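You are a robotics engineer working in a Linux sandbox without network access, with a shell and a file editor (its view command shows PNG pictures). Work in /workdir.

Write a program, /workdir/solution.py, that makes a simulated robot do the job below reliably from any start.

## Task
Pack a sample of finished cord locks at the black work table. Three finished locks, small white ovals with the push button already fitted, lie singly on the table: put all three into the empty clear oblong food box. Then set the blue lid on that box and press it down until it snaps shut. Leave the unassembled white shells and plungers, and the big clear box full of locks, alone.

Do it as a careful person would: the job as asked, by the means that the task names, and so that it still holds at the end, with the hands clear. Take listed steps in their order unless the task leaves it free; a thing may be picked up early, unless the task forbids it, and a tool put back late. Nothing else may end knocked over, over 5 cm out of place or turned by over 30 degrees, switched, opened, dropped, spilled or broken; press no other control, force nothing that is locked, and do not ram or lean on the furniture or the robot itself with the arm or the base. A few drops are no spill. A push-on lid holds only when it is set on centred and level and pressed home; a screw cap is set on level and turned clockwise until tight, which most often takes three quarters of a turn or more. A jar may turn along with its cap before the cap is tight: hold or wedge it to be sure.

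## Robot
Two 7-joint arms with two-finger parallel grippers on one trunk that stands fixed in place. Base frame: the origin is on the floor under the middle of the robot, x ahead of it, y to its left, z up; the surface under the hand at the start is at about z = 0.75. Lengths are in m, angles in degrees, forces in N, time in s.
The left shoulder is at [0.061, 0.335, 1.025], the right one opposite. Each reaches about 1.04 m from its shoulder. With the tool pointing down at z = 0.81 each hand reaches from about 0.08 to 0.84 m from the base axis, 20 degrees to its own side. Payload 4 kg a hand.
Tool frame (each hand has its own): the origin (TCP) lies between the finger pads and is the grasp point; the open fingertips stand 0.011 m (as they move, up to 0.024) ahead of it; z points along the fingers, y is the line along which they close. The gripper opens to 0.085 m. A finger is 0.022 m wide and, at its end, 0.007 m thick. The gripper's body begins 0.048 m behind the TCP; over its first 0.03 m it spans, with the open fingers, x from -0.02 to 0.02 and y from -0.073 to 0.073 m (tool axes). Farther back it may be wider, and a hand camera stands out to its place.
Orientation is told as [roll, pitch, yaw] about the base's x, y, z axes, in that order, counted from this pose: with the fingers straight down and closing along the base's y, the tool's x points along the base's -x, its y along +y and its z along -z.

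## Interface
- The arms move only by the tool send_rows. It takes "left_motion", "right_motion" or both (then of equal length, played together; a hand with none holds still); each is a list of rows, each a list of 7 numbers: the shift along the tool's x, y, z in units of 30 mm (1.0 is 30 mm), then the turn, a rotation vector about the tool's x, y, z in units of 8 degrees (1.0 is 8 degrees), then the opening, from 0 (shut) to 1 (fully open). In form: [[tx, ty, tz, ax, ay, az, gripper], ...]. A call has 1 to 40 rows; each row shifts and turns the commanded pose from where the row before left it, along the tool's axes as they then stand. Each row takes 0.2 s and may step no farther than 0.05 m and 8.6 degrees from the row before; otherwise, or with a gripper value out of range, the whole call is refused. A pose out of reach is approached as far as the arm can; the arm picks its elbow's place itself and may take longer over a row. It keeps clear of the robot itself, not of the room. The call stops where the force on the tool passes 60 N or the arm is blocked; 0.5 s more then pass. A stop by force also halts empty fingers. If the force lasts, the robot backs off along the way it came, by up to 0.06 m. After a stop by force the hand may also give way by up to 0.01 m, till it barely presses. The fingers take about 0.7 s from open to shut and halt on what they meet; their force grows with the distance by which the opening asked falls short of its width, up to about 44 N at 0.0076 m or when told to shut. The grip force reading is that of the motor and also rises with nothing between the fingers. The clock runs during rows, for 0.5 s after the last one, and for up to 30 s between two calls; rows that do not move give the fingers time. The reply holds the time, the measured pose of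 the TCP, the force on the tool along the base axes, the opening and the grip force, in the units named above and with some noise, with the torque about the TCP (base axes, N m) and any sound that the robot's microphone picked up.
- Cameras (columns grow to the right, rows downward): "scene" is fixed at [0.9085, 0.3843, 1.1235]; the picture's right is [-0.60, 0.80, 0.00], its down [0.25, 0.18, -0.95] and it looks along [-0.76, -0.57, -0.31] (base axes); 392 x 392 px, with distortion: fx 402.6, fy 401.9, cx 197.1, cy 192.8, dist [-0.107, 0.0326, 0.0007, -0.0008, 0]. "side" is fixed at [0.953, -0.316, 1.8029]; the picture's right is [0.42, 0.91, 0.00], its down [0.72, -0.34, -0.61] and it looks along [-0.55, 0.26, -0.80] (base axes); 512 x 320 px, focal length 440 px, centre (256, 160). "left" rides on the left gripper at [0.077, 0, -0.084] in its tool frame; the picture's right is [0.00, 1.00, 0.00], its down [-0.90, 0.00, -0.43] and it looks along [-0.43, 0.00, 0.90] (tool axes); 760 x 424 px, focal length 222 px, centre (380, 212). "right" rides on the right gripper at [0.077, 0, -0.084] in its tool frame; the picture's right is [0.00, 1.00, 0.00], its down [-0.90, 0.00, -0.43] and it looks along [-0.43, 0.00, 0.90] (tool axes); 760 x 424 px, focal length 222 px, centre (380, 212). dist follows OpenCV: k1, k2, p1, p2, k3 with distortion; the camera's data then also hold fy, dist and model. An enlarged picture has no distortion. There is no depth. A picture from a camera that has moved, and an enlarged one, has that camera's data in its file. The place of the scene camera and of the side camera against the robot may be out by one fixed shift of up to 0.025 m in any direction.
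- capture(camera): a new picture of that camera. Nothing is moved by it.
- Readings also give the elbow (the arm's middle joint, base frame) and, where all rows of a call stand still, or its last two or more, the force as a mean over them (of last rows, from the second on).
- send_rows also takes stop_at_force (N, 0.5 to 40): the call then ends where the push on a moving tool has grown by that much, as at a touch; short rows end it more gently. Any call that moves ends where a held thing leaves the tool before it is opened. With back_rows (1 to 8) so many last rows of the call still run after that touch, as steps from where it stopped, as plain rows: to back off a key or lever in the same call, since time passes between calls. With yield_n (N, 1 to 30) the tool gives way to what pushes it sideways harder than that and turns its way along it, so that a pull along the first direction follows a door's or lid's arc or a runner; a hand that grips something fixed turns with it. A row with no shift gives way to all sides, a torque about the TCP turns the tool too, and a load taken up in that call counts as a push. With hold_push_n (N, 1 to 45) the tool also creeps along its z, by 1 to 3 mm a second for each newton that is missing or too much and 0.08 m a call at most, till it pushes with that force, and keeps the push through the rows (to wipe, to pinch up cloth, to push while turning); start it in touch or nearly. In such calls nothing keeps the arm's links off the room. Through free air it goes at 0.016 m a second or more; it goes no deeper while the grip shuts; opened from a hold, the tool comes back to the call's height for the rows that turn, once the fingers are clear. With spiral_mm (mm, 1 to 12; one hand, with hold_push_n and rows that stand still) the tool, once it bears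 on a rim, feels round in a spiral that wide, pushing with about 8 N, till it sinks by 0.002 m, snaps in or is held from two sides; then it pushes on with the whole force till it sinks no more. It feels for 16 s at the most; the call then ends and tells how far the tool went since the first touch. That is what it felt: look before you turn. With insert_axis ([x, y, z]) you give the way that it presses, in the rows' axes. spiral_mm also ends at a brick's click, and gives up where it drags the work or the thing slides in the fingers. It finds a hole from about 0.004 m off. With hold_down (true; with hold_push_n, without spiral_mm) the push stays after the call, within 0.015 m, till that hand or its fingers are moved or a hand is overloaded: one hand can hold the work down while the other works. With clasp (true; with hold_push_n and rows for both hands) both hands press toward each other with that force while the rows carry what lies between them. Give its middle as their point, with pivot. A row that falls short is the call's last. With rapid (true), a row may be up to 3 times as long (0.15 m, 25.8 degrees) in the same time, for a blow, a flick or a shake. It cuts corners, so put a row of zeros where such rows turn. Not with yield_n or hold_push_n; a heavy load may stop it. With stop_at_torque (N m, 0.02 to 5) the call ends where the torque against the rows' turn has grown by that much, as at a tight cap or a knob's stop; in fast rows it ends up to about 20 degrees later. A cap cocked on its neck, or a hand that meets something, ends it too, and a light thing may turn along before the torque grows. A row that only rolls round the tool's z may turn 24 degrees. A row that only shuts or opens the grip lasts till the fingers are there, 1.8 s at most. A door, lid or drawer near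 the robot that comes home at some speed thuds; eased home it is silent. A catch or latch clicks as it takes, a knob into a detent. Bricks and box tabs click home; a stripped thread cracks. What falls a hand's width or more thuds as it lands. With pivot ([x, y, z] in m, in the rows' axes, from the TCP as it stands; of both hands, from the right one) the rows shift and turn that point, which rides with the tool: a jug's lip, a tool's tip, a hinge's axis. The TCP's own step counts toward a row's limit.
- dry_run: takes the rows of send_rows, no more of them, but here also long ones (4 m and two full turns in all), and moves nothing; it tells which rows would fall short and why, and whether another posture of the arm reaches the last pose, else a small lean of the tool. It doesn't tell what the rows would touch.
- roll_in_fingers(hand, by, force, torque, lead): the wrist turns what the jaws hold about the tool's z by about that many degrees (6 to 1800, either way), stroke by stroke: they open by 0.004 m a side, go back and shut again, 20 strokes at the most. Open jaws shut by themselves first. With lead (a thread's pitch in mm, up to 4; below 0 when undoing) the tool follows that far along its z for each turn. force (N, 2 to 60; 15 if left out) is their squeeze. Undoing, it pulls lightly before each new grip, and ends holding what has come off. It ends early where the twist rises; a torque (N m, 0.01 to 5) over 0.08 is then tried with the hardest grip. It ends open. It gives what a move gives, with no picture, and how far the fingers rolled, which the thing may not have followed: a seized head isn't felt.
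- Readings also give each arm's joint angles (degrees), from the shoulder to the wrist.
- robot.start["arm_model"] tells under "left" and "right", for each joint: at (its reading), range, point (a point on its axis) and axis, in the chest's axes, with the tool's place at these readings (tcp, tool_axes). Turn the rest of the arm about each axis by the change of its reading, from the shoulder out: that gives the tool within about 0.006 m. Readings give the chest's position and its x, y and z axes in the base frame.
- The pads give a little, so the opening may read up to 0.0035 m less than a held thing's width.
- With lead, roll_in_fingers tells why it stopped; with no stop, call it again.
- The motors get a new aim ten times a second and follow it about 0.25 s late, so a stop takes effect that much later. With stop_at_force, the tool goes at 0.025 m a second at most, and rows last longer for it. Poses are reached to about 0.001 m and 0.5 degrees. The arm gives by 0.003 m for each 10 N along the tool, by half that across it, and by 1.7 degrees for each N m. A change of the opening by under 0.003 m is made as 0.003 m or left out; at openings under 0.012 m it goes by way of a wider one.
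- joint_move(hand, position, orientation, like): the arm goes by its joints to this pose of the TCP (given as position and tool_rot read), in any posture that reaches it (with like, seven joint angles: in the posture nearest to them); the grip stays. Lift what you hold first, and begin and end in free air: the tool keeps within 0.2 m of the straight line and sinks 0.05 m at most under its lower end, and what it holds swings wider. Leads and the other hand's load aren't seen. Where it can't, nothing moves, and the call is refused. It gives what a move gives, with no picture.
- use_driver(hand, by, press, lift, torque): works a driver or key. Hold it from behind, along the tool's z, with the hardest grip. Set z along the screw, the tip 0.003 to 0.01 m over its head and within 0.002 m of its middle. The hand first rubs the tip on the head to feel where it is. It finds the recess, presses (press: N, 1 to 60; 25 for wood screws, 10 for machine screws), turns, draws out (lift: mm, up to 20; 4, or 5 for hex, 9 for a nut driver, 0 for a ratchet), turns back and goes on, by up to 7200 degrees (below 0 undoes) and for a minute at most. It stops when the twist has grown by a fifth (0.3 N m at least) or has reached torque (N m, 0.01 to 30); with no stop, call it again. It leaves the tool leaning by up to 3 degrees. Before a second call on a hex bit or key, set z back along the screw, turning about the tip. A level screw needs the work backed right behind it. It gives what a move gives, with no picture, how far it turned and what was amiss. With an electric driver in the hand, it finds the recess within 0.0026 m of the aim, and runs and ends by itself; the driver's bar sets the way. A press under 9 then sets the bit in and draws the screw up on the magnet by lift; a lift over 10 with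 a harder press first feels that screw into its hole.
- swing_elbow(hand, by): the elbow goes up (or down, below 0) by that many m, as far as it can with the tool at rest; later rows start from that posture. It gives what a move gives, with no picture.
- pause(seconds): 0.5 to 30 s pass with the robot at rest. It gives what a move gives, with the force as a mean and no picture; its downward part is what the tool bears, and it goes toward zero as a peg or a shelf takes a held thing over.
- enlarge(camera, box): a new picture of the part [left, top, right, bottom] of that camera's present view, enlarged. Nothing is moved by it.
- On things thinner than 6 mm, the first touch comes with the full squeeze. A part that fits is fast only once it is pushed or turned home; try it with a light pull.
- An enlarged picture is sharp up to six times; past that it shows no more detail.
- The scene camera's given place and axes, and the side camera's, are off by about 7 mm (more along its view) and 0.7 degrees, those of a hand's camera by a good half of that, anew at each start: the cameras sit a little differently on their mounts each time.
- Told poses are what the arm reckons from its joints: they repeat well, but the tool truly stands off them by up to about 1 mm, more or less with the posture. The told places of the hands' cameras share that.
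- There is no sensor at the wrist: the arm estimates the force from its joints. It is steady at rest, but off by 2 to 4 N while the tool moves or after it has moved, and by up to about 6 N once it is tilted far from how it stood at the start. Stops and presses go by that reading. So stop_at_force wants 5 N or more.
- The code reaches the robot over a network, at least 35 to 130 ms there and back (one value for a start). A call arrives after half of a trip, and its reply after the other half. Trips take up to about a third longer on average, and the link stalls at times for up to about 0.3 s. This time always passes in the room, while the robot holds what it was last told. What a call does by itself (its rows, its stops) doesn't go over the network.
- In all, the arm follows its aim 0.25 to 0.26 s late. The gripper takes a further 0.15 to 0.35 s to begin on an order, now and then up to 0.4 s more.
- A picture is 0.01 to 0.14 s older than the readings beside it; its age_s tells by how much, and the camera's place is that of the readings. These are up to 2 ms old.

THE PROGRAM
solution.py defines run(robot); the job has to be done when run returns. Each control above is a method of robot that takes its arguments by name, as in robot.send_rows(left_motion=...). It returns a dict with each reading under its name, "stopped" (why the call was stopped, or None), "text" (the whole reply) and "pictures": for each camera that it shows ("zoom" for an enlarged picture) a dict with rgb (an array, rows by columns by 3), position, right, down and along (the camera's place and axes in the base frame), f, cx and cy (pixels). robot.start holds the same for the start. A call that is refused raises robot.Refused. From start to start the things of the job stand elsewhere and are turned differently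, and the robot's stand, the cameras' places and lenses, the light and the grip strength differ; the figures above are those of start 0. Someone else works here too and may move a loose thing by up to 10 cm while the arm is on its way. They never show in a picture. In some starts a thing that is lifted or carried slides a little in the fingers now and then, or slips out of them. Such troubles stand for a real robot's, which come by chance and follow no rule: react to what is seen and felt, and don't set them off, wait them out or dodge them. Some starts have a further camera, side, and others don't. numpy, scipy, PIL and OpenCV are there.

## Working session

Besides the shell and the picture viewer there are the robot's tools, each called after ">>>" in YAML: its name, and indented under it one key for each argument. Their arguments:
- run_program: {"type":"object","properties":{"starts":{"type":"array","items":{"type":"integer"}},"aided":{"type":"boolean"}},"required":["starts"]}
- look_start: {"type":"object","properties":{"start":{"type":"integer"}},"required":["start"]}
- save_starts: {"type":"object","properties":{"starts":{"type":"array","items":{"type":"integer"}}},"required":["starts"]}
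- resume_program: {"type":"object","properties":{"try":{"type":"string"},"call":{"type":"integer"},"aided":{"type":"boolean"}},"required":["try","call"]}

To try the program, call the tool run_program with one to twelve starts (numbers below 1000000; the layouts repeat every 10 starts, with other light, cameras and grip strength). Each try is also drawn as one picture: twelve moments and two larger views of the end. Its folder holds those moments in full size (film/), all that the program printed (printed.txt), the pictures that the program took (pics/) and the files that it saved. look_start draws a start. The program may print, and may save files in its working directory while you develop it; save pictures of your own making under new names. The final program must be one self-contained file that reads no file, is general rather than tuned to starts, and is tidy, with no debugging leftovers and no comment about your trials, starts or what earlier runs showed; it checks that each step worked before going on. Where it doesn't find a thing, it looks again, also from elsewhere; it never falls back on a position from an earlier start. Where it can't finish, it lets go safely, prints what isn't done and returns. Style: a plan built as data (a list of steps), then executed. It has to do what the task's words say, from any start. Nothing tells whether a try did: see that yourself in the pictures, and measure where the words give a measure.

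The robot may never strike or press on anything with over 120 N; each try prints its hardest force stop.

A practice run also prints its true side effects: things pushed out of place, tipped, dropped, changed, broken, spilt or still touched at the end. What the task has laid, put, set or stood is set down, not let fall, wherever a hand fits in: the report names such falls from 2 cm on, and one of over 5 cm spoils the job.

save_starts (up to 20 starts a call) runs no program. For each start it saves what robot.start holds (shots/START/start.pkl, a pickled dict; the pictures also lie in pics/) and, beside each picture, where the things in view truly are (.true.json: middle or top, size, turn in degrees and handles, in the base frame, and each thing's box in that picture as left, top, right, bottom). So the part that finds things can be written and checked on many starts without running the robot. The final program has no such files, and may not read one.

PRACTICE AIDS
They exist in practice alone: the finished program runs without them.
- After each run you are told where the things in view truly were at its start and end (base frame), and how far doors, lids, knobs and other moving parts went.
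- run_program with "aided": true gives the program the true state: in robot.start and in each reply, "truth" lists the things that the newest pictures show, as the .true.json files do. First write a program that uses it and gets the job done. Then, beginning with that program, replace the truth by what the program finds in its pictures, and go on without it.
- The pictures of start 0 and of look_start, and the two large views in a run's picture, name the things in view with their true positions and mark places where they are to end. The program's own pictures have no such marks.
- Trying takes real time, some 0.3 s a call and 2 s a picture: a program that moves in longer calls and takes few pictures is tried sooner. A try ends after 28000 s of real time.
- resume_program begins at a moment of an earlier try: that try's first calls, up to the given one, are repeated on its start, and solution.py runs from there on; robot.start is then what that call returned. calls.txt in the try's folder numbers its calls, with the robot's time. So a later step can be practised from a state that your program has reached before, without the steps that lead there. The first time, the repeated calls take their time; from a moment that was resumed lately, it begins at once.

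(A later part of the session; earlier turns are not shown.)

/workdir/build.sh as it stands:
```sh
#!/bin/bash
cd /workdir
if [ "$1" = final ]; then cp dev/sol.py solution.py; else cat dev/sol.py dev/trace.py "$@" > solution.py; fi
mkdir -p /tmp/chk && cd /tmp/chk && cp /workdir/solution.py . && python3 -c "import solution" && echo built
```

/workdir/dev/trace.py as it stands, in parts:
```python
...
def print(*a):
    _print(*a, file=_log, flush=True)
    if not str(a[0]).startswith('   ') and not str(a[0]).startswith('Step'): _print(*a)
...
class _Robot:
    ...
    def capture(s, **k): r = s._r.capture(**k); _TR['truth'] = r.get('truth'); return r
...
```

>>> run_program:
  starts: [100,101,102,103,104,105,106,107,108,109]

```text
start 100: the program ran to its end; ended at 206 s after 100 calls; force stops 0; side effects: none; picture: runs/034_start100/film.png
truly, at the start (base frame, m): finished cord lock middle [0.58, 0.03, 0.754], turned 90.0 degrees; lidded box middle [0.381, -0.09, 0.78], turned -170.0 degrees; finished cord lock middle [0.44, -0.23, 0.754], turned 90.0 degrees; finished cord lock middle [0.36, -0.21, 0.754], turned 90.0 degrees; cord lock button middle [0.447, -0.23, 0.754], slid to -0.0 (shut 0.0, open 0.004); bench scale tare button middle [0.584, -0.185, 0.769], slid to -0.0 (shut 0.0, open 0.002); cord lock button middle [0.367, -0.21, 0.754], slid to -0.0 (shut 0.0, open 0.004); parts scoop middle [0.648, -0.262, 0.771], turned -180.0 degrees; lid middle [0.46, 0.121, 0.763], turned 90.0 degrees; spring stock bag middle [0.622, -0.445, 0.761]; bench scale middle [0.67, -0.13, 0.759], turned -90.0 degrees; cord lock button middle [0.587, 0.03, 0.754], slid to -0.0 (shut 0.0, open 0.004); shell stock bag middle [0.619, -0.551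, 0.766]; clear cup middle [0.755, -0.465, 0.785], turned 90.0 degrees; purple cord bag middle [0.826, -0.317, 0.785]; long lilac cord middle [0.826, -0.314, 0.782]
truly, at the end (base frame, m): finished cord lock middle [0.365, -0.074, 0.758], turned -166.0 degrees; lidded box middle [0.387, -0.084, 0.78], turned -169.0 degrees; finished cord lock middle [0.405, -0.066, 0.758], turned 12.0 degrees; finished cord lock middle [0.371, -0.104, 0.758], turned 10.0 degrees; spring stock bag middle [0.622, -0.445, 0.761]; lid middle [0.387, -0.084, 0.809], turned 12.0 degrees; cord lock button middle [0.372, -0.11, 0.758], slid to -0.0 (shut 0.0, open 0.004); shell stock bag middle [0.619, -0.551, 0.766]; bench scale tare button middle [0.584, -0.185, 0.769], slid to -0.0 (shut 0.0, open 0.002)
truly, parts that move: cord lock button slides from 0 (shut) to 4 (open) mm: -0 at the start, -0 to -0 on the way, -0 at the end; bench scale tare button slides from 0 (shut) to 2 (open) mm: -0 at the start, -0 to -0 on the way, -0 at the end; work lamp switch slides from 0 (shut) to 2 (open) mm: -0 at the start, -0 to -0 on the way, -0 at the end
Step: find the food box.
Step: put lock 1 of 3 into the box.
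Step: put lock 2 of 3 into the box.
Step: put lock 3 of 3 into the box.
Step: set the lid on the box.
Step: see that the box is still in its place.
Step: press the lid shut.
Done: the locks are in the box and its lid has snapped shut.

start 101: the program ran to its end; ended at 213 s after 100 calls; force stops 0; side effects: none; picture: runs/034_start101/film.png
truly, at the start (base frame, m): finished cord lock middle [0.58, 0.08, 0.754], turned 90.0 degrees; lidded box middle [0.461, -0.016, 0.78], turned -81.0 degrees; finished cord lock middle [0.44, -0.18, 0.754], turned 90.0 degrees; finished cord lock middle [0.36, -0.16, 0.754], turned 90.0 degrees; lid middle [0.46, 0.171, 0.763], turned 90.0 degrees; cord lock button middle [0.587, 0.08, 0.754], slid to -0.0 (shut 0.0, open 0.004); cord lock button middle [0.447, -0.18, 0.754], slid to -0.0 (shut 0.0, open 0.004); work lamp middle [0.83, 0.061, 0.978], turned 0.0 degrees; cord lock button middle [0.367, -0.16, 0.754], slid to -0.0 (shut 0.0, open 0.004); bench scale tare button middle [0.584, -0.135, 0.769], slid to -0.0 (shut 0.0, open 0.002); bench scale middle [0.67, -0.08, 0.759], turned -90.0 degrees; parts scoop middle [0.648, -0.212, 0.771], turned -180.0 degrees; work lamp switch middle [0.877, 0.133, 0.772], slid to -0.0 (shut 0.0, open 0.002)
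truly, at the end (base frame, m): finished cord lock middle [0.443, -0.03, 0.758], turned 97.0 degrees; lidded box middle [0.456, -0.01, 0.78], turned -82.0 degrees; finished cord lock middle [0.439, 0.011, 0.758], turned -84.0 degrees; finished cord lock middle [0.475, -0.025, 0.758], turned -86.0 degrees; spring stock bag middle [0.622, -0.395, 0.761]; shell stock bag middle [0.619, -0.501, 0.766]
truly, parts that move: cord lock button slides from 0 (shut) to 4 (open) mm: -0 at the start, -0 to -0 on the way, -0 at the end; bench scale tare button slides from 0 (shut) to 2 (open) mm: -0 at the start, -0 to -0 on the way, -0 at the end; work lamp switch slides from 0 (shut) to 2 (open) mm: -0 at the start, -0 to -0 on the way, -0 at the end
Step: find the food box.
Step: put lock 1 of 3 into the box.
Step: put lock 2 of 3 into the box.
Step: put lock 3 of 3 into the box.
Step: set the lid on the box.
Step: see that the box is still in its place.
Step: press the lid shut.
Done: the locks are in the box and its lid has snapped shut.

start 102: the program ran to its end; ended at 225 s after 104 calls; force stops 0; side effects: none; picture: runs/034_start102/film.png
truly, at the start (base frame, m): finished cord lock middle [0.63, 0.13, 0.754], turned 90.0 degrees; lidded box middle [0.498, -0.001, 0.78], turned -92.0 degrees; finished cord lock middle [0.49, -0.13, 0.754], turned 90.0 degrees; finished cord lock middle [0.41, -0.11, 0.754], turned 90.0 degrees; cord lock button middle [0.417, -0.11, 0.754], slid to -0.0 (shut 0.0, open 0.004); cord lock button middle [0.497, -0.13, 0.754], slid to -0.0 (shut 0.0, open 0.004); lid middle [0.51, 0.221, 0.763], turned 90.0 degrees; bench scale tare button middle [0.634, -0.085, 0.769], slid to -0.0 (shut 0.0,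 open 0.002); parts scoop middle [0.698, -0.162, 0.771], turned -180.0 degrees; cord lock button middle [0.637, 0.13, 0.754], slid to -0.0 (shut 0.0, open 0.004)
truly, at the end (base frame, m): finished cord lock middle [0.565, 0.071, 0.758], turned -91.0 degrees; lidded box middle [0.548, 0.051, 0.78], turned -91.0 degrees; finished cord lock middle [0.533, 0.07, 0.758], turned 92.0 degrees; finished cord lock middle [0.563, 0.033, 0.758], turned 85.0 degrees; shell stock bag middle [0.669, -0.451, 0.766]
truly, parts that move: cord lock button slides from 0 (shut) to 4 (open) mm: -0 at the start, -0 to -0 on the way, -0 at the end; bench scale tare button slides from 0 (shut) to 2 (open) mm: -0 at the start, -0 to -0 on the way, -0 at the end; work lamp switch slides from 0 (shut) to 2 (open) mm: -0 at the start, -0 to -0 on the way, -0 at the end
Step: find the food box.
Step: put lock 1 of 3 into the box.
Step: put lock 2 of 3 into the box.
Step: put lock 3 of 3 into the box.
Step: set the lid on the box.
Step: see that the box is still in its place.
Step: press the lid shut.
Done: the locks are in the box and its lid has snapped shut.

start 103: the program ran to its end; ended at 214 s after 100 calls; force stops 0; side effects: none; picture: runs/034_start103/film.png
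truly, at the start (base frame, m): finished cord lock middle [0.63, 0.08, 0.754], turned 90.0 degrees; lidded box middle [0.541, -0.047, 0.78], turned -95.0 degrees; finished cord lock middle [0.49, -0.18, 0.754], turned 90.0 degrees; finished cord lock middle [0.41, -0.16, 0.754], turned 90.0 degrees; cord lock button middle [0.497, -0.18, 0.754], slid to -0.0 (shut 0.0, open 0.004); cord lock button middle [0.417, -0.16, 0.754], slid to -0.0 (shut 0.0, open 0.004); lid middle [0.51, 0.171, 0.763], turned 90.0 degrees; bench scale tare button middle [0.634, -0.135, 0.769], slid to -0.0 (shut 0.0, open 0.002); parts scoop middle [0.698, -0.212, 0.771], turned -180.0 degrees; spring stock bag middle [0.672, -0.395, 0.761]; cord lock button middle [0.637, 0.08, 0.754], slid to -0.0 (shut 0.0, open 0.004); bench scale middle [0.72, -0.08, 0.759], turned -90.0 degrees; shell stock bag middle [0.669, -0.501, 0.766]
truly, at the end (base frame, m): finished cord lock middle [0.555, -0.02, 0.758], turned -96.0 degrees; lidded box middle [0.538, -0.036, 0.78], turned -95.0 degrees; finished cord lock middle [0.525, -0.015, 0.758], turned 85.0 degrees; finished cord lock middle [0.549, -0.06, 0.758], turned 88.0 degrees; spring stock bag middle [0.672, -0.395, 0.761]
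truly, parts that move: cord lock button slides from 0 (shut) to 4 (open) mm: -0 at the start, -0 to -0 on the way, -0 at the end; bench scale tare button slides from 0 (shut) to 2 (open) mm: -0 at the start, -0 to -0 on the way, -0 at the end; work lamp switch slides from 0 (shut) to 2 (open) mm: -0 at the start, -0 to -0 on the way, -0 at the end
Step: find the food box.
Step: put lock 1 of 3 into the box.
Step: put lock 2 of 3 into the box.
Step: put lock 3 of 3 into the box.
Step: set the lid on the box.
Step: see that the box is still in its place.
Step: press the lid shut.
Done: the locks are in the box and its lid has snapped shut.

start 104: the program ran to its end; ended at 215 s after 100 calls; force stops 0; side effects: none; picture: runs/034_start104/film.png
truly, at the start (base frame, m): finished cord lock middle [0.58, 0.08, 0.754], turned 90.0 degrees; lidded box middle [0.423, -0.042, 0.78], turned 165.0 degrees; finished cord lock middle [0.44, -0.18, 0.754], turned 90.0 degrees; finished cord lock middle [0.36, -0.16, 0.754], turned 90.0 degrees; cord lock button middle [0.447, -0.18, 0.754], slid to -0.0 (shut 0.0, open 0.004); lid middle [0.46, 0.171, 0.763], turned 90.0 degrees; bench scale tare button middle [0.584, -0.135, 0.769], slid to -0.0 (shut 0.0, open 0.002); cord lock button middle [0.367, -0.16, 0.754], slid to -0.0 (shut 0.0, open 0.004); parts scoop middle [0.648, -0.212, 0.771], turned -180.0 degrees; spring stock bag middle [0.622, -0.395, 0.761]; cord lock button middle [0.587, 0.08, 0.754], slid to -0.0 (shut 0.0, open 0.004); bench scale middle [0.67, -0.08, 0.759], turned -90.0 degrees; shell stock bag middle [0.619, -0.501, 0.766]; clear cup middle [0.755, -0.415, 0.785], turned 90.0 degrees; purple cord bag middle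 [0.826, -0.267, 0.785]; long lilac cord middle [0.824, -0.267, 0.778]
truly, at the end (base frame, m): finished cord lock middle [0.427, -0.066, 0.758], turned 165.0 degrees; lidded box middle [0.413, -0.048, 0.78], turned 166.0 degrees; finished cord lock middle [0.388, -0.057, 0.758], turned -16.0 degrees; finished cord lock middle [0.436, -0.036, 0.758], turned -14.0 degrees; spring stock bag middle [0.622, -0.395, 0.761]; shell stock bag middle [0.619, -0.501, 0.766]; lid middle [0.413, -0.048, 0.809], turned 166.0 degrees
truly, parts that move: cord lock button slides from 0 (shut) to 4 (open) mm: -0 at the start, -0 to -0 on the way, -0 at the end; bench scale tare button slides from 0 (shut) to 2 (open) mm: -0 at the start, -0 to -0 on the way, -0 at the end; work lamp switch slides from 0 (shut) to 2 (open) mm: -0 at the start, -0 to -0 on the way, -0 at the end
Step: find the food box.
Step: put lock 1 of 3 into the box.
Step: put lock 2 of 3 into the box.
Step: put lock 3 of 3 into the box.
Step: set the lid on the box.
Step: see that the box is still in its place.
Step: press the lid shut.
Done: the locks are in the box and its lid has snapped shut.

start 105: the program ran to its end; ended at 208 s after 100 calls; force stops 0; side effects: none; picture: runs/034_start105/film.png
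truly, at the start (base frame, m): finished cord lock middle [0.63, 0.08, 0.754], turned 90.0 degrees; lidded box middle [0.485, -0.029, 0.78], turned 170.0 degrees; finished cord lock middle [0.49, -0.18, 0.754], turned 90.0 degrees; finished cord lock middle [0.41, -0.16, 0.754], turned 90.0 degrees; lid middle [0.51, 0.171, 0.763], turned 90.0 degrees; cord lock button middle [0.637, 0.08, 0.754], slid to -0.0 (shut 0.0, open 0.004); cord lock button middle [0.417, -0.16, 0.754], slid to -0.0 (shut 0.0, open 0.004); cord lock button middle [0.497, -0.18, 0.754], slid to -0.0 (shut 0.0, open 0.004); work lamp middle [0.88, 0.061, 0.978], turned 0.0 degrees; bench scale tare button middle [0.634, -0.135, 0.769], slid to -0.0 (shut 0.0, open 0.002); bench scale middle [0.72, -0.08, 0.759], turned -90.0 degrees
truly, at the end (base frame, m): finished cord lock middle [0.49, -0.053, 0.758], turned 168.0 degrees; lidded box middle [0.475, -0.035, 0.78], turned 170.0 degrees; finished cord lock middle [0.451, -0.044, 0.758], turned -10.0 degrees; finished cord lock middle [0.497, -0.022, 0.758], turned -10.0 degrees; spring stock bag middle [0.672, -0.395, 0.761]
truly, parts that move: cord lock button slides from 0 (shut) to 4 (open) mm: -0 at the start, -0 to -0 on the way, -0 at the end; bench scale tare button slides from 0 (shut) to 2 (open) mm: -0 at the start, -0 to -0 on the way, -0 at the end; work lamp switch slides from 0 (shut) to 2 (open) mm: -0 at the start, -0 to -0 on the way, -0 at the end
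Step: find the food box.
Step: put lock 1 of 3 into the box.
Step: put lock 2 of 3 into the box.
Step: put lock 3 of 3 into the box.
Step: set the lid on the box.
Step: see that the box is still in its place.
Step: press the lid shut.
Done: the locks are in the box and its lid has snapped shut.

start 106: the program ran to its end; ended at 207 s after 102 calls; force stops 0; side effects: none; picture: runs/034_start106/film.png
truly, at the start (base frame, m): finished cord lock middle [0.63, 0.08, 0.754], turned 90.0 degrees; lidded box middle [0.446, -0.041, 0.78], turned -46.0 degrees; finished cord lock middle [0.49, -0.18, 0.754], turned 90.0 degrees; finished cord lock middle [0.41, -0.16, 0.754], turned 90.0 degrees; lid middle [0.51, 0.171, 0.763], turned 90.0 degrees; cord lock button middle [0.417, -0.16, 0.754], slid to -0.0 (shut 0.0, open 0.004); cord lock button middle [0.497, -0.18, 0.754], slid to -0.0 (shut 0.0, open 0.004); cord lock button middle [0.637, 0.08, 0.754], slid to -0.0 (shut 0.0, open 0.004); bench scale tare button middle [0.634, -0.135, 0.769], slid to -0.0 (shut 0.0, open 0.002); parts scoop middle [0.698, -0.212, 0.771], turned -180.0 degrees; bench scale middle [0.72, -0.08, 0.759], turned -90.0 degrees; spring stock bag middle [0.672, -0.395, 0.761]
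truly, at the end (base frame, m): finished cord lock middle [0.438, -0.064, 0.758], turned 133.0 degrees; lidded box middle [0.435, -0.039, 0.78], turned -46.0 degrees; finished cord lock middle [0.41, -0.035, 0.758], turned -47.0 degrees; finished cord lock middle [0.461, -0.042, 0.758], turned -46.0 degrees; spring stock bag middle [0.672, -0.395, 0.761]
truly, parts that move: cord lock button slides from 0 (shut) to 4 (open) mm: -0 at the start, -0 to -0 on the way, -0 at the end; bench scale tare button slides from 0 (shut) to 2 (open) mm: -0 at the start, -0 to -0 on the way, -0 at the end; work lamp switch slides from 0 (shut) to 2 (open) mm: -0 at the start, -0 to -0 on the way, -0 at the end
Step: find the food box.
Step: put lock 1 of 3 into the box.
Step: put lock 2 of 3 into the box.
Step: put lock 3 of 3 into the box.
Step: set the lid on the box.
Step: see that the box is still in its place.
Step: press the lid shut.
Done: the locks are in the box and its lid has snapped shut.

start 107: the program ran to its end; ended at 243 s after 115 calls; force stops 0; side effects: none; picture: runs/034_start107/film.png
truly, at the start (base frame, m): finished cord lock middle [0.58, 0.08, 0.754], turned 90.0 degrees; lidded box middle [0.395, -0.053, 0.78], turned -170.0 degrees; finished cord lock middle [0.44, -0.18, 0.754], turned 90.0 degrees; finished cord lock middle [0.36, -0.16, 0.754], turned 90.0 degrees; lid middle [0.46, 0.171, 0.763], turned 90.0 degrees; cord lock button middle [0.587, 0.08, 0.754], slid to -0.0 (shut 0.0, open 0.004); work lamp middle [0.83, 0.061, 0.978], turned 0.0 degrees; cord lock button middle [0.447, -0.18, 0.754], slid to -0.0 (shut 0.0, open 0.004); cord lock button middle [0.367, -0.16, 0.754], slid to -0.0 (shut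 0.0, open 0.004); bench scale middle [0.67, -0.08, 0.759], turned -90.0 degrees; bench scale tare button middle [0.584, -0.135, 0.769], slid to -0.0 (shut 0.0, open 0.002); parts scoop middle [0.648, -0.212, 0.771], turned -180.0 degrees; work lamp switch middle [0.877, 0.133, 0.772], slid to -0.0 (shut 0.0, open 0.002)
truly, at the end (base frame, m): finished cord lock middle [0.416, -0.027, 0.758], turned -170.0 degrees; lidded box middle [0.4, -0.046, 0.78], turned -169.0 degrees; finished cord lock middle [0.382, -0.063, 0.758], turned 12.0 degrees; finished cord lock middle [0.422, -0.052, 0.758], turned 32.0 degrees; spring stock bag middle [0.622, -0.395, 0.761]; shell stock bag middle [0.619, -0.501, 0.766]; lid middle [0.4, -0.046, 0.809], turned 11.0 degrees
truly, parts that move: cord lock button slides from 0 (shut) to 4 (open) mm: -0 at the start, -0 to -0 on the way, -0 at the end; bench scale tare button slides from 0 (shut) to 2 (open) mm: -0 at the start, -0 to -0 on the way, -0 at the end; work lamp switch slides from 0 (shut) to 2 (open) mm: -0 at the start, -0 to -0 on the way, -0 at the end
Step: find the food box.
Step: put lock 1 of 3 into the box.
Step: put lock 2 of 3 into the box.
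  Setback: something is in the way of the fingers.
Step: put lock 3 of 3 into the box.
Step: set the lid on the box.
Step: see that the box is still in its place.
Step: press the lid shut.
Done: the locks are in the box and its lid has snapped shut.

start 108: the program ran to its end; ended at 207 s after 104 calls; force stops 0; side effects: none; picture: runs/034_start108/film.png
truly, at the start (base frame, m): finished cord lock middle [0.63, 0.08, 0.754], turned 90.0 degrees; lidded box middle [0.508, -0.061, 0.78], turned 166.0 degrees; finished cord lock middle [0.49, -0.18, 0.754], turned 90.0 degrees; finished cord lock middle [0.41, -0.16, 0.754], turned 90.0 degrees; lid middle [0.51, 0.171, 0.763], turned 90.0 degrees; cord lock button middle [0.417, -0.16, 0.754], slid to -0.0 (shut 0.0, open 0.004); cord lock button middle [0.497, -0.18, 0.754], slid to -0.0 (shut 0.0, open 0.004); bench scale tare button middle [0.634, -0.135, 0.769], slid to -0.0 (shut 0.0, open 0.002)
truly, at the end (base frame, m): finished cord lock middle [0.484, -0.008, 0.758], turned 165.0 degrees; lidded box middle [0.469, 0.012, 0.78], turned 165.0 degrees; finished cord lock middle [0.445, 0.005, 0.758], turned -16.0 degrees; finished cord lock middle [0.494, 0.024, 0.758], turned -15.0 degrees; spring stock bag middle [0.672, -0.395, 0.761]
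truly, parts that move: cord lock button slides from 0 (shut) to 4 (open) mm: -0 at the start, -0 to -0 on the way, -0 at the end; bench scale tare button slides from 0 (shut) to 2 (open) mm: -0 at the start, -0 to -0 on the way, -0 at the end; work lamp switch slides from 0 (shut) to 2 (open) mm: -0 at the start, -0 to -0 on the way, -0 at the end
Step: find the food box.
Step: put lock 1 of 3 into the box.
Step: put lock 2 of 3 into the box.
Step: put lock 3 of 3 into the box.
Step: set the lid on the box.
Step: see that the box is still in its place.
Step: press the lid shut.
Done: the locks are in the box and its lid has snapped shut.

start 109: the program ran to its end; ended at 213 s after 100 calls; force stops 0; side effects: none; picture: runs/034_start109/film.png
truly, at the start (base frame, m): finished cord lock middle [0.58, 0.13, 0.754], turned 90.0 degrees; lidded box middle [0.334, 0.009, 0.78], turned 25.0 degrees; finished cord lock middle [0.44, -0.13, 0.754], turned 90.0 degrees; finished cord lock middle [0.36, -0.11, 0.754], turned 90.0 degrees; lid middle [0.46, 0.22, 0.763], turned 90.0 degrees; cord lock button middle [0.587, 0.13, 0.754], slid to -0.0 (shut 0.0, open 0.004); cord lock button middle [0.447, -0.13, 0.754], slid to -0.0 (shut 0.0, open 0.004); cord lock button middle [0.367, -0.11, 0.754], slid to -0.0 (shut 0.0, open 0.004); work lamp middle [0.83, 0.111, 0.978], turned 0.0 degrees; bench scale tare button middle [0.584, -0.085, 0.769], slid to -0.0 (shut 0.0, open 0.002); bench scale middle [0.67, -0.03, 0.759], turned -90.0 degrees; parts scoop middle [0.648, -0.162, 0.771], turned 180.0 degrees; spring stock bag middle [0.622, -0.345, 0.761]
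truly, at the end (base frame, m): finished cord lock middle [0.36, 0.012, 0.758], turned -154.0 degrees; lidded box middle [0.338, 0.017, 0.78], turned 26.0 degrees; finished cord lock middle [0.348, 0.039, 0.758], turned 32.0 degrees; finished cord lock middle [0.323, -0.006, 0.758], turned 22.0 degrees; shell stock bag middle [0.619, -0.452, 0.766]; spring stock bag middle [0.622, -0.345, 0.761]; scorched reject shell middle [0.565, -0.62, 0.754], turned 125.0 degrees
truly, parts that move: cord lock button slides from 0 (shut) to 4 (open) mm: -0 at the start, -0 to -0 on the way, -0 at the end; bench scale tare button slides from 0 (shut) to 2 (open) mm: -0 at the start, -0 to -0 on the way, -0 at the end; work lamp switch slides from 0 (shut) to 2 (open) mm: -0 at the start, -0 to -0 on the way, -0 at the end
Step: find the food box.
Step: put lock 1 of 3 into the box.
Step: put lock 2 of 3 into the box.
Step: put lock 3 of 3 into the box.
Step: set the lid on the box.
Step: see that the box is still in its place.
Step: press the lid shut.
Done: the locks are in the box and its lid has snapped shut.
```

```bash
cd /workdir && ls runs/034_start107 runs/034_start107/pics | head -60; cut -c1-220 runs/034_start107/calls.txt | sed -n 1,70p
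```

```text
runs/034_start107:
calls.txt
film
film.png
pics
printed.txt
solution.py

runs/034_start107/pics:
000_left.json
000_left.png
000_right.json
000_right.png
000_scene.json
000_scene.png
000_side.json
000_side.png
003_right.json
003_right.png
006_zoom.json
006_zoom.png
008_zoom.json
008_zoom.png
011_zoom.json
011_zoom.png
013_zoom.json
013_zoom.png
016_zoom.json
016_zoom.png
019_right.json
019_right.png
021_zoom.json
021_zoom.png
030_zoom.json
030_zoom.png
037_zoom.json
037_zoom.png
040_zoom.json
040_zoom.png
048_zoom.json
048_zoom.png
051_zoom.json
051_zoom.png
055_zoom.json
055_zoom.png
057_zoom.json
057_zoom.png
060_zoom.json
060_zoom.png
062_zoom.json
062_zoom.png
065_zoom.json
065_zoom.png
073_zoom.json
073_zoom.png
080_zoom.json
080_zoom.png
083_left.json
083_left.png
087_zoom.json
1 2.8 s send_rows
2 4.6 s send_rows
3 4.7 s capture
4 11.3 s send_rows
5 11.4 s enlarge
6 15.2 s send_rows
7 15.3 s enlarge
8 17.7 s send_rows
9 17.8 s enlarge
10 21.5 s send_rows
11 21.6 s enlarge
12 27.8 s send_rows
13 27.9 s enlarge
14 35.8 s send_rows
15 35.9 s capture
16 40.5 s send_rows
17 40.6 s enlarge
18 43.3 s send_rows
19 49.1 s send_rows
20 50.7 s send_rows
21 52.7 s send_rows
22 55.9 s send_rows
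23 56.0 s enlarge
24 57.2 s send_rows
25 61.8 s send_rows
26 63.4 s send_rows
27 65.2 s send_rows
28 66.6 s send_rows
29 66.7 s enlarge
30 70.9 s send_rows
31 71.0 s enlarge
32 72.9 s send_rows
33 76.2 s send_rows
34 78.0 s send_rows
35 79.6 s send_rows
36 81.4 s send_rows
37 81.5 s enlarge
38 86.5 s send_rows
39 86.6 s enlarge
40 91.5 s send_rows
41 96.7 s send_rows
42 96.8 s enlarge
43 100.6 s send_rows
44 100.8 s enlarge
45 103.2 s send_rows
46 103.2 s enlarge
47 106.9 s send_rows
48 107.0 s enlarge
49 109.6 s send_rows
50 109.7 s enlarge
51 112.3 s send_rows
52 118.0 s send_rows
53 119.8 s send_rows
54 121.8 s send_rows
55 125.6 s send_rows
56 125.7 s enlarge
57 127.0 s send_rows
58 131.8 s send_rows
59 133.3 s send_rows
60 135.1 s send_rows
61 136.5 s send_rows
62 136.6 s enlarge
63 141.3 s send_rows
64 141.3 s capture
65 147.6 s send_rows
66 150.2 s send_rows
67 150.3 s enlarge
68 152.2 s send_rows
69 158.0 s send_rows
70 160.2 s send_rows
```

View /workdir/runs/034_start107/film.png

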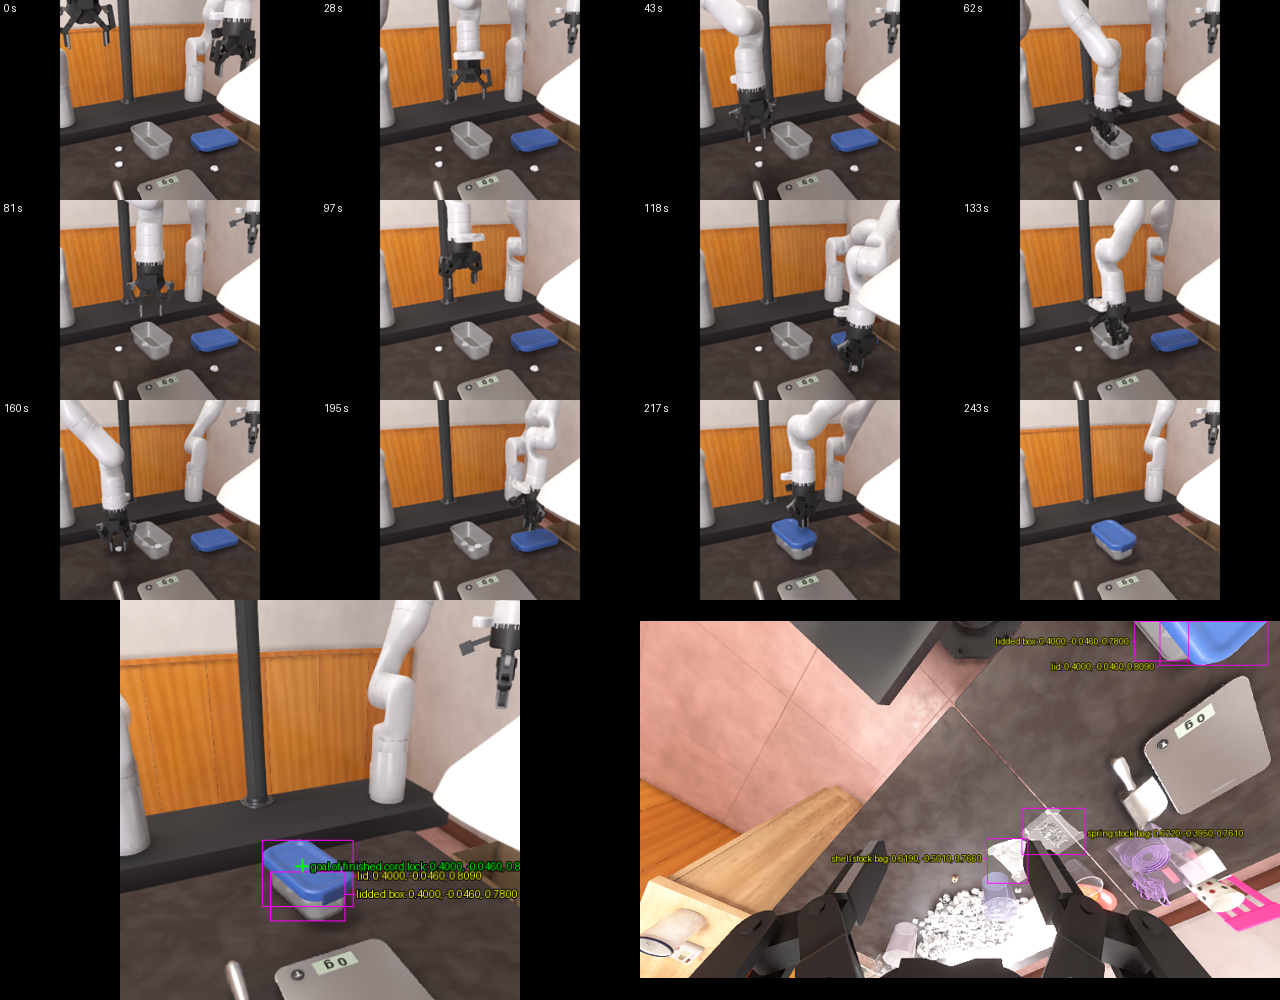

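```bash
cd /workdir && ./build.sh
```

```text
built
```

>>> run_program:
  starts: [107,102,108]
  aided: true

```text
start 107: the program ran to its end; ended at 214 s after 101 calls; force stops 0; side effects: none; picture: runs/035_start107/film.png
truly, at the start (base frame, m): finished cord lock middle [0.58, 0.08, 0.754], turned 90.0 degrees; lidded box middle [0.395, -0.053, 0.78], turned -170.0 degrees; finished cord lock middle [0.44, -0.18, 0.754], turned 90.0 degrees; finished cord lock middle [0.36, -0.16, 0.754], turned 90.0 degrees; lid middle [0.46, 0.171, 0.763], turned 90.0 degrees; cord lock button middle [0.587, 0.08, 0.754], slid to -0.0 (shut 0.0, open 0.004); work lamp middle [0.83, 0.061, 0.978], turned 0.0 degrees; cord lock button middle [0.447, -0.18, 0.754], slid to -0.0 (shut 0.0, open 0.004); cord lock button middle [0.367, -0.16, 0.754], slid to -0.0 (shut 0.0, open 0.004); bench scale middle [0.67, -0.08, 0.759], turned -90.0 degrees; bench scale tare button middle [0.584, -0.135, 0.769], slid to -0.0 (shut 0.0, open 0.002); parts scoop middle [0.648, -0.212, 0.771], turned -180.0 degrees; work lamp switch middle [0.877, 0.133, 0.772], slid to -0.0 (shut 0.0, open 0.002)
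truly, at the end (base frame, m): finished cord lock middle [0.422, -0.056, 0.758], turned -170.0 degrees; lidded box middle [0.402, -0.045, 0.78], turned -170.0 degrees; finished cord lock middle [0.419, -0.027, 0.758], turned 11.0 degrees; finished cord lock middle [0.381, -0.059, 0.758], turned 30.0 degrees; spring stock bag middle [0.622, -0.395, 0.761]; shell stock bag middle [0.619, -0.501, 0.766]; lid middle [0.402, -0.045, 0.809], turned 10.0 degrees
truly, parts that move: cord lock button slides from 0 (shut) to 4 (open) mm: -0 at the start, -0 to -0 on the way, -0 at the end; bench scale tare button slides from 0 (shut) to 2 (open) mm: -0 at the start, -0 to -0 on the way, -0 at the end; work lamp switch slides from 0 (shut) to 2 (open) mm: -0 at the start, -0 to -0 on the way, -0 at the end
Done: the locks are in the box and its lid has snapped shut.

start 102: the program ran to its end; ended at 223 s after 100 calls; force stops 0; side effects: none; picture: runs/035_start102/film.png
truly, at the start (base frame, m): finished cord lock middle [0.63, 0.13, 0.754], turned 90.0 degrees; lidded box middle [0.498, -0.001, 0.78], turned -92.0 degrees; finished cord lock middle [0.49, -0.13, 0.754], turned 90.0 degrees; finished cord lock middle [0.41, -0.11, 0.754], turned 90.0 degrees; cord lock button middle [0.417, -0.11, 0.754], slid to -0.0 (shut 0.0, open 0.004); cord lock button middle [0.497, -0.13, 0.754], slid to -0.0 (shut 0.0, open 0.004); lid middle [0.51, 0.221, 0.763], turned 90.0 degrees; bench scale tare button middle [0.634, -0.085, 0.769], slid to -0.0 (shut 0.0, open 0.002); parts scoop middle [0.698, -0.162, 0.771], turned -180.0 degrees; cord lock button middle [0.637, 0.13, 0.754], slid to -0.0 (shut 0.0, open 0.004)
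truly, at the end (base frame, m): finished cord lock middle [0.51, 0.02, 0.758], turned -97.0 degrees; lidded box middle [0.492, 0.001, 0.78], turned -92.0 degrees; finished cord lock middle [0.478, 0.021, 0.758], turned 178.0 degrees; finished cord lock middle [0.505, -0.021, 0.758], turned 86.0 degrees; shell stock bag middle [0.669, -0.451, 0.766]
truly, parts that move: cord lock button slides from 0 (shut) to 4 (open) mm: -0 at the start, -0 to 3.5 on the way, -0 at the end; bench scale tare button slides from 0 (shut) to 2 (open) mm: -0 at the start, -0 to -0 on the way, -0 at the end; work lamp switch slides from 0 (shut) to 2 (open) mm: -0 at the start, -0 to -0 on the way, -0 at the end
Done: the locks are in the box and its lid has snapped shut.

start 108: the program ran to its end; ended at 211 s after 100 calls; force stops 0; side effects: none; picture: runs/035_start108/film.png
truly, at the start (base frame, m): finished cord lock middle [0.63, 0.08, 0.754], turned 90.0 degrees; lidded box middle [0.508, -0.061, 0.78], turned 166.0 degrees; finished cord lock middle [0.49, -0.18, 0.754], turned 90.0 degrees; finished cord lock middle [0.41, -0.16, 0.754], turned 90.0 degrees; lid middle [0.51, 0.171, 0.763], turned 90.0 degrees; cord lock button middle [0.417, -0.16, 0.754], slid to -0.0 (shut 0.0, open 0.004); cord lock button middle [0.497, -0.18, 0.754], slid to -0.0 (shut 0.0, open 0.004); bench scale tare button middle [0.634, -0.135, 0.769], slid to -0.0 (shut 0.0, open 0.002)
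truly, at the end (base frame, m): finished cord lock middle [0.518, -0.085, 0.758], turned 164.0 degrees; lidded box middle [0.502, -0.066, 0.78], turned 166.0 degrees; finished cord lock middle [0.479, -0.072, 0.758], turned -15.0 degrees; finished cord lock middle [0.525, -0.055, 0.758], turned -14.0 degrees; spring stock bag middle [0.672, -0.395, 0.761]
truly, parts that move: cord lock button slides from 0 (shut) to 4 (open) mm: -0 at the start, -0 to -0 on the way, -0 at the end; bench scale tare button slides from 0 (shut) to 2 (open) mm: -0 at the start, -0 to -0 on the way, -0 at the end; work lamp switch slides from 0 (shut) to 2 (open) mm: -0 at the start, -0 to -0 on the way, -0 at the end
Done: the locks are in the box and its lid has snapped shut.
```

```bash
cd /workdir && cat > solution.py <<'E'
def run(robot):
    print(robot.start["text"][:1500])
    for c in ("right","scene"):
        r = robot.capture(camera=c)
    print([(o['name'],o['centre'],o.get('yaw')) for o in r.get('truth') or [] if 'lock' in o['name'] or 'box' in o['name']])
E
grep -n "felt\|lock \[" runs/035_start107/trace.txt | cut -c1-200 | head -12
```

```text
21:   lock [ 0.3605 -0.1595  0.7531] yaw 0.0 roll 0.0 pitch 0.0 grasp yaw -20 entry [ 0.0113 -0.0041  0.021 ] [('finished', [0.58, 0.08, 0.754], 90.0, 90), ('finished', [0.44, -0.18, 0.754], 90.0, 90)
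24:   felt 0.5 mm short t 48.7 [ 0.3721 -0.1633  0.7742] [0.2, -0.1, 0.8]
26:   felt 0.7 mm short t 51.0 [ 0.3638 -0.161   0.774 ] [1.6, -0.3, -0.9]
35:   felt 2.6 mm short t 63.5 [ 0.3814 -0.0692  0.7791] [-0.5, -1.4, 2.6]
45:   lock [ 0.4409 -0.1799  0.7531] yaw 0.0 roll 0.0 pitch 0.0 grasp yaw 0 entry [0.    0.    0.021] [('finished', [0.58, 0.08, 0.754], 90.0, 90), ('finished', [0.44, -0.18, 0.754], 90.0, 90), ('fini
48:   felt 0.4 mm short t 81.6 [ 0.4405 -0.18    0.7742] [0.8, -0.4, 0.9]
57:   felt 3.0 mm short t 94.7 [ 0.4107 -0.0351  0.7793] [-1.3, -0.8, 1.0]
77:   lock [0.5795 0.082  0.7531] yaw 0.0 roll 0.0 pitch 0.0 grasp yaw 0 entry [0.     0.     0.0225] [('finished', [0.58, 0.08, 0.754], 90.0, 90), ('finished', [0.412, -0.034, 0.758], 11.0, 90), ('fi
80:   felt 0.4 mm short t 131.6 [0.5795 0.0816 0.7756] [0.8, -0.2, 0.2]
89:   felt 2.7 mm short t 145.3 [ 0.4136 -0.0629  0.7806] [0.9, 0.5, 1.2]
105:   felt 1.0 mm short t 166.7 [0.4162 0.1734 0.8054] [-0.4, 0.1, 0.2]
109:   felt 1.1 mm short t 169.4 [0.4161 0.1735 0.7909] [-0.1, 1.2, 2.6]
```

>>> resume_program:
  try: "runs/034_start107"
  call: 33
  aided: true

```text
start 107: the program ran to its end; ended at 77 s after 2 calls; force stops 0; side effects: none; picture: runs/036_start107/film.png
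truly, at the start (base frame, m): finished cord lock middle [0.58, 0.08, 0.754], turned 90.0 degrees; lidded box middle [0.395, -0.053, 0.78], turned -170.0 degrees; finished cord lock middle [0.44, -0.18, 0.754], turned 90.0 degrees; finished cord lock middle [0.36, -0.16, 0.754], turned 90.0 degrees; lid middle [0.46, 0.171, 0.763], turned 90.0 degrees; cord lock button middle [0.587, 0.08, 0.754], slid to -0.0 (shut 0.0, open 0.004); work lamp middle [0.83, 0.061, 0.978], turned 0.0 degrees; cord lock button middle [0.447, -0.18, 0.754], slid to -0.0 (shut 0.0, open 0.004); cord lock button middle [0.367, -0.16, 0.754], slid to -0.0 (shut 0.0, open 0.004); bench scale middle [0.67, -0.08, 0.759], turned -90.0 degrees; bench scale tare button middle [0.584, -0.135, 0.769], slid to -0.0 (shut 0.0, open 0.002); parts scoop middle [0.648, -0.212, 0.771], turned -180.0 degrees; work lamp switch middle [0.877, 0.133, 0.772], slid to -0.0 (shut 0.0, open 0.002)
truly, at the end (base frame, m): finished cord lock middle [0.58, 0.08, 0.754], turned 90.0 degrees; lidded box middle [0.396, -0.053, 0.78], turned -170.0 degrees; finished cord lock middle [0.38, -0.069, 0.758], turned 11.0 degrees; finished cord lock middle [0.36, -0.16, 0.754], turned 90.0 degrees; cord lock button middle [0.367, -0.16, 0.754], slid to -0.0 (shut 0.0, open 0.004); cord lock button middle [0.382, -0.075, 0.758], slid to -0.0 (shut 0.0, open 0.004); bench scale tare button middle [0.584, -0.135, 0.769], slid to -0.0 (shut 0.0, open 0.002); parts scoop middle [0.648, -0.212, 0.771], turned -180.0 degrees; bench scale middle [0.67, -0.08, 0.759], turned -90.0 degrees; cord lock button middle [0.587, 0.08, 0.754], slid to -0.0 (shut 0.0, open 0.004); spring stock bag middle [0.622, -0.395, 0.761];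 lid middle [0.46, 0.171, 0.763], turned 90.0 degrees; shell stock bag middle [0.619, -0.501, 0.766]
truly, parts that move: cord lock button slides from 0 (shut) to 4 (open) mm: -0 at the start, -0 to -0 on the way, -0 at the end; bench scale tare button slides from 0 (shut) to 2 (open) mm: -0 at the start, -0 to -0 on the way, -0 at the end; work lamp switch slides from 0 (shut) to 2 (open) mm: -0 at the start, -0 to -0 on the way, -0 at the end
time_s: 76.2
left_position: [0.3294, 0.4193, 1.05]
left_tool_rot: [-0.1, 0.0, 44.7]
left_wrist_force: [-0.7, 0.3, 0.8]
left_moment: [-0.03, -0.32, 0.09]
left_gripper_width: 0.0852
left_grip_force: 0.1
left_joint angles: [-43.0, -2.2, -23.1, 107.8, -1.0, 74.1, 155.4]
left_elbow: [0.043, 0.322, 1.445]
right_position: [0.376, -0.1646, 0.8133]
right_tool_rot: [0.2, 0.0, -20.2]
right_wrist_force: [0.2, 0.5, 0.1]
right_moment: [0.0, 0.15, -0.05]
right_gripper_width: 0.0376
right_grip_force: 0.0
right_joint angles: [-1.8, 35.4, -40.7, 120.8, 38.5, 37.1, 94.2]
right_elbow: [0.3, -0.344, 1.3701]
right joints allow a turn about the tool's z of: [360.0, -110.0]
chest position: [0.0001, 0.0001, 1.0249]
chest axes: [[1.0, 0.0, 0.0], [0.0, 1.0, 0.0], [0.0, 0.0, 1.0]]
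stopped in row 14 (right hand): the force on the tool changed by as much as was asked; the commanded pose now lies on the row's line, as far along as the tool got
[('finished cord lock', [0.58, 0.08, 0.754], 90.0), ('lidded box', [0.396, -0.053, 0.78], -170.0), ('finished cord lock', [0.38, -0.069, 0.758], 11.0), ('finished cord lock', [0.36, -0.16, 0.754], 90.0), ('cord lock button', [0.367, -0.16, 0.754], None), ('cord lock button', [0.382, -0.075, 0.758], None), ('cord lock button', [0.587, 0.08, 0.754], None)]
```

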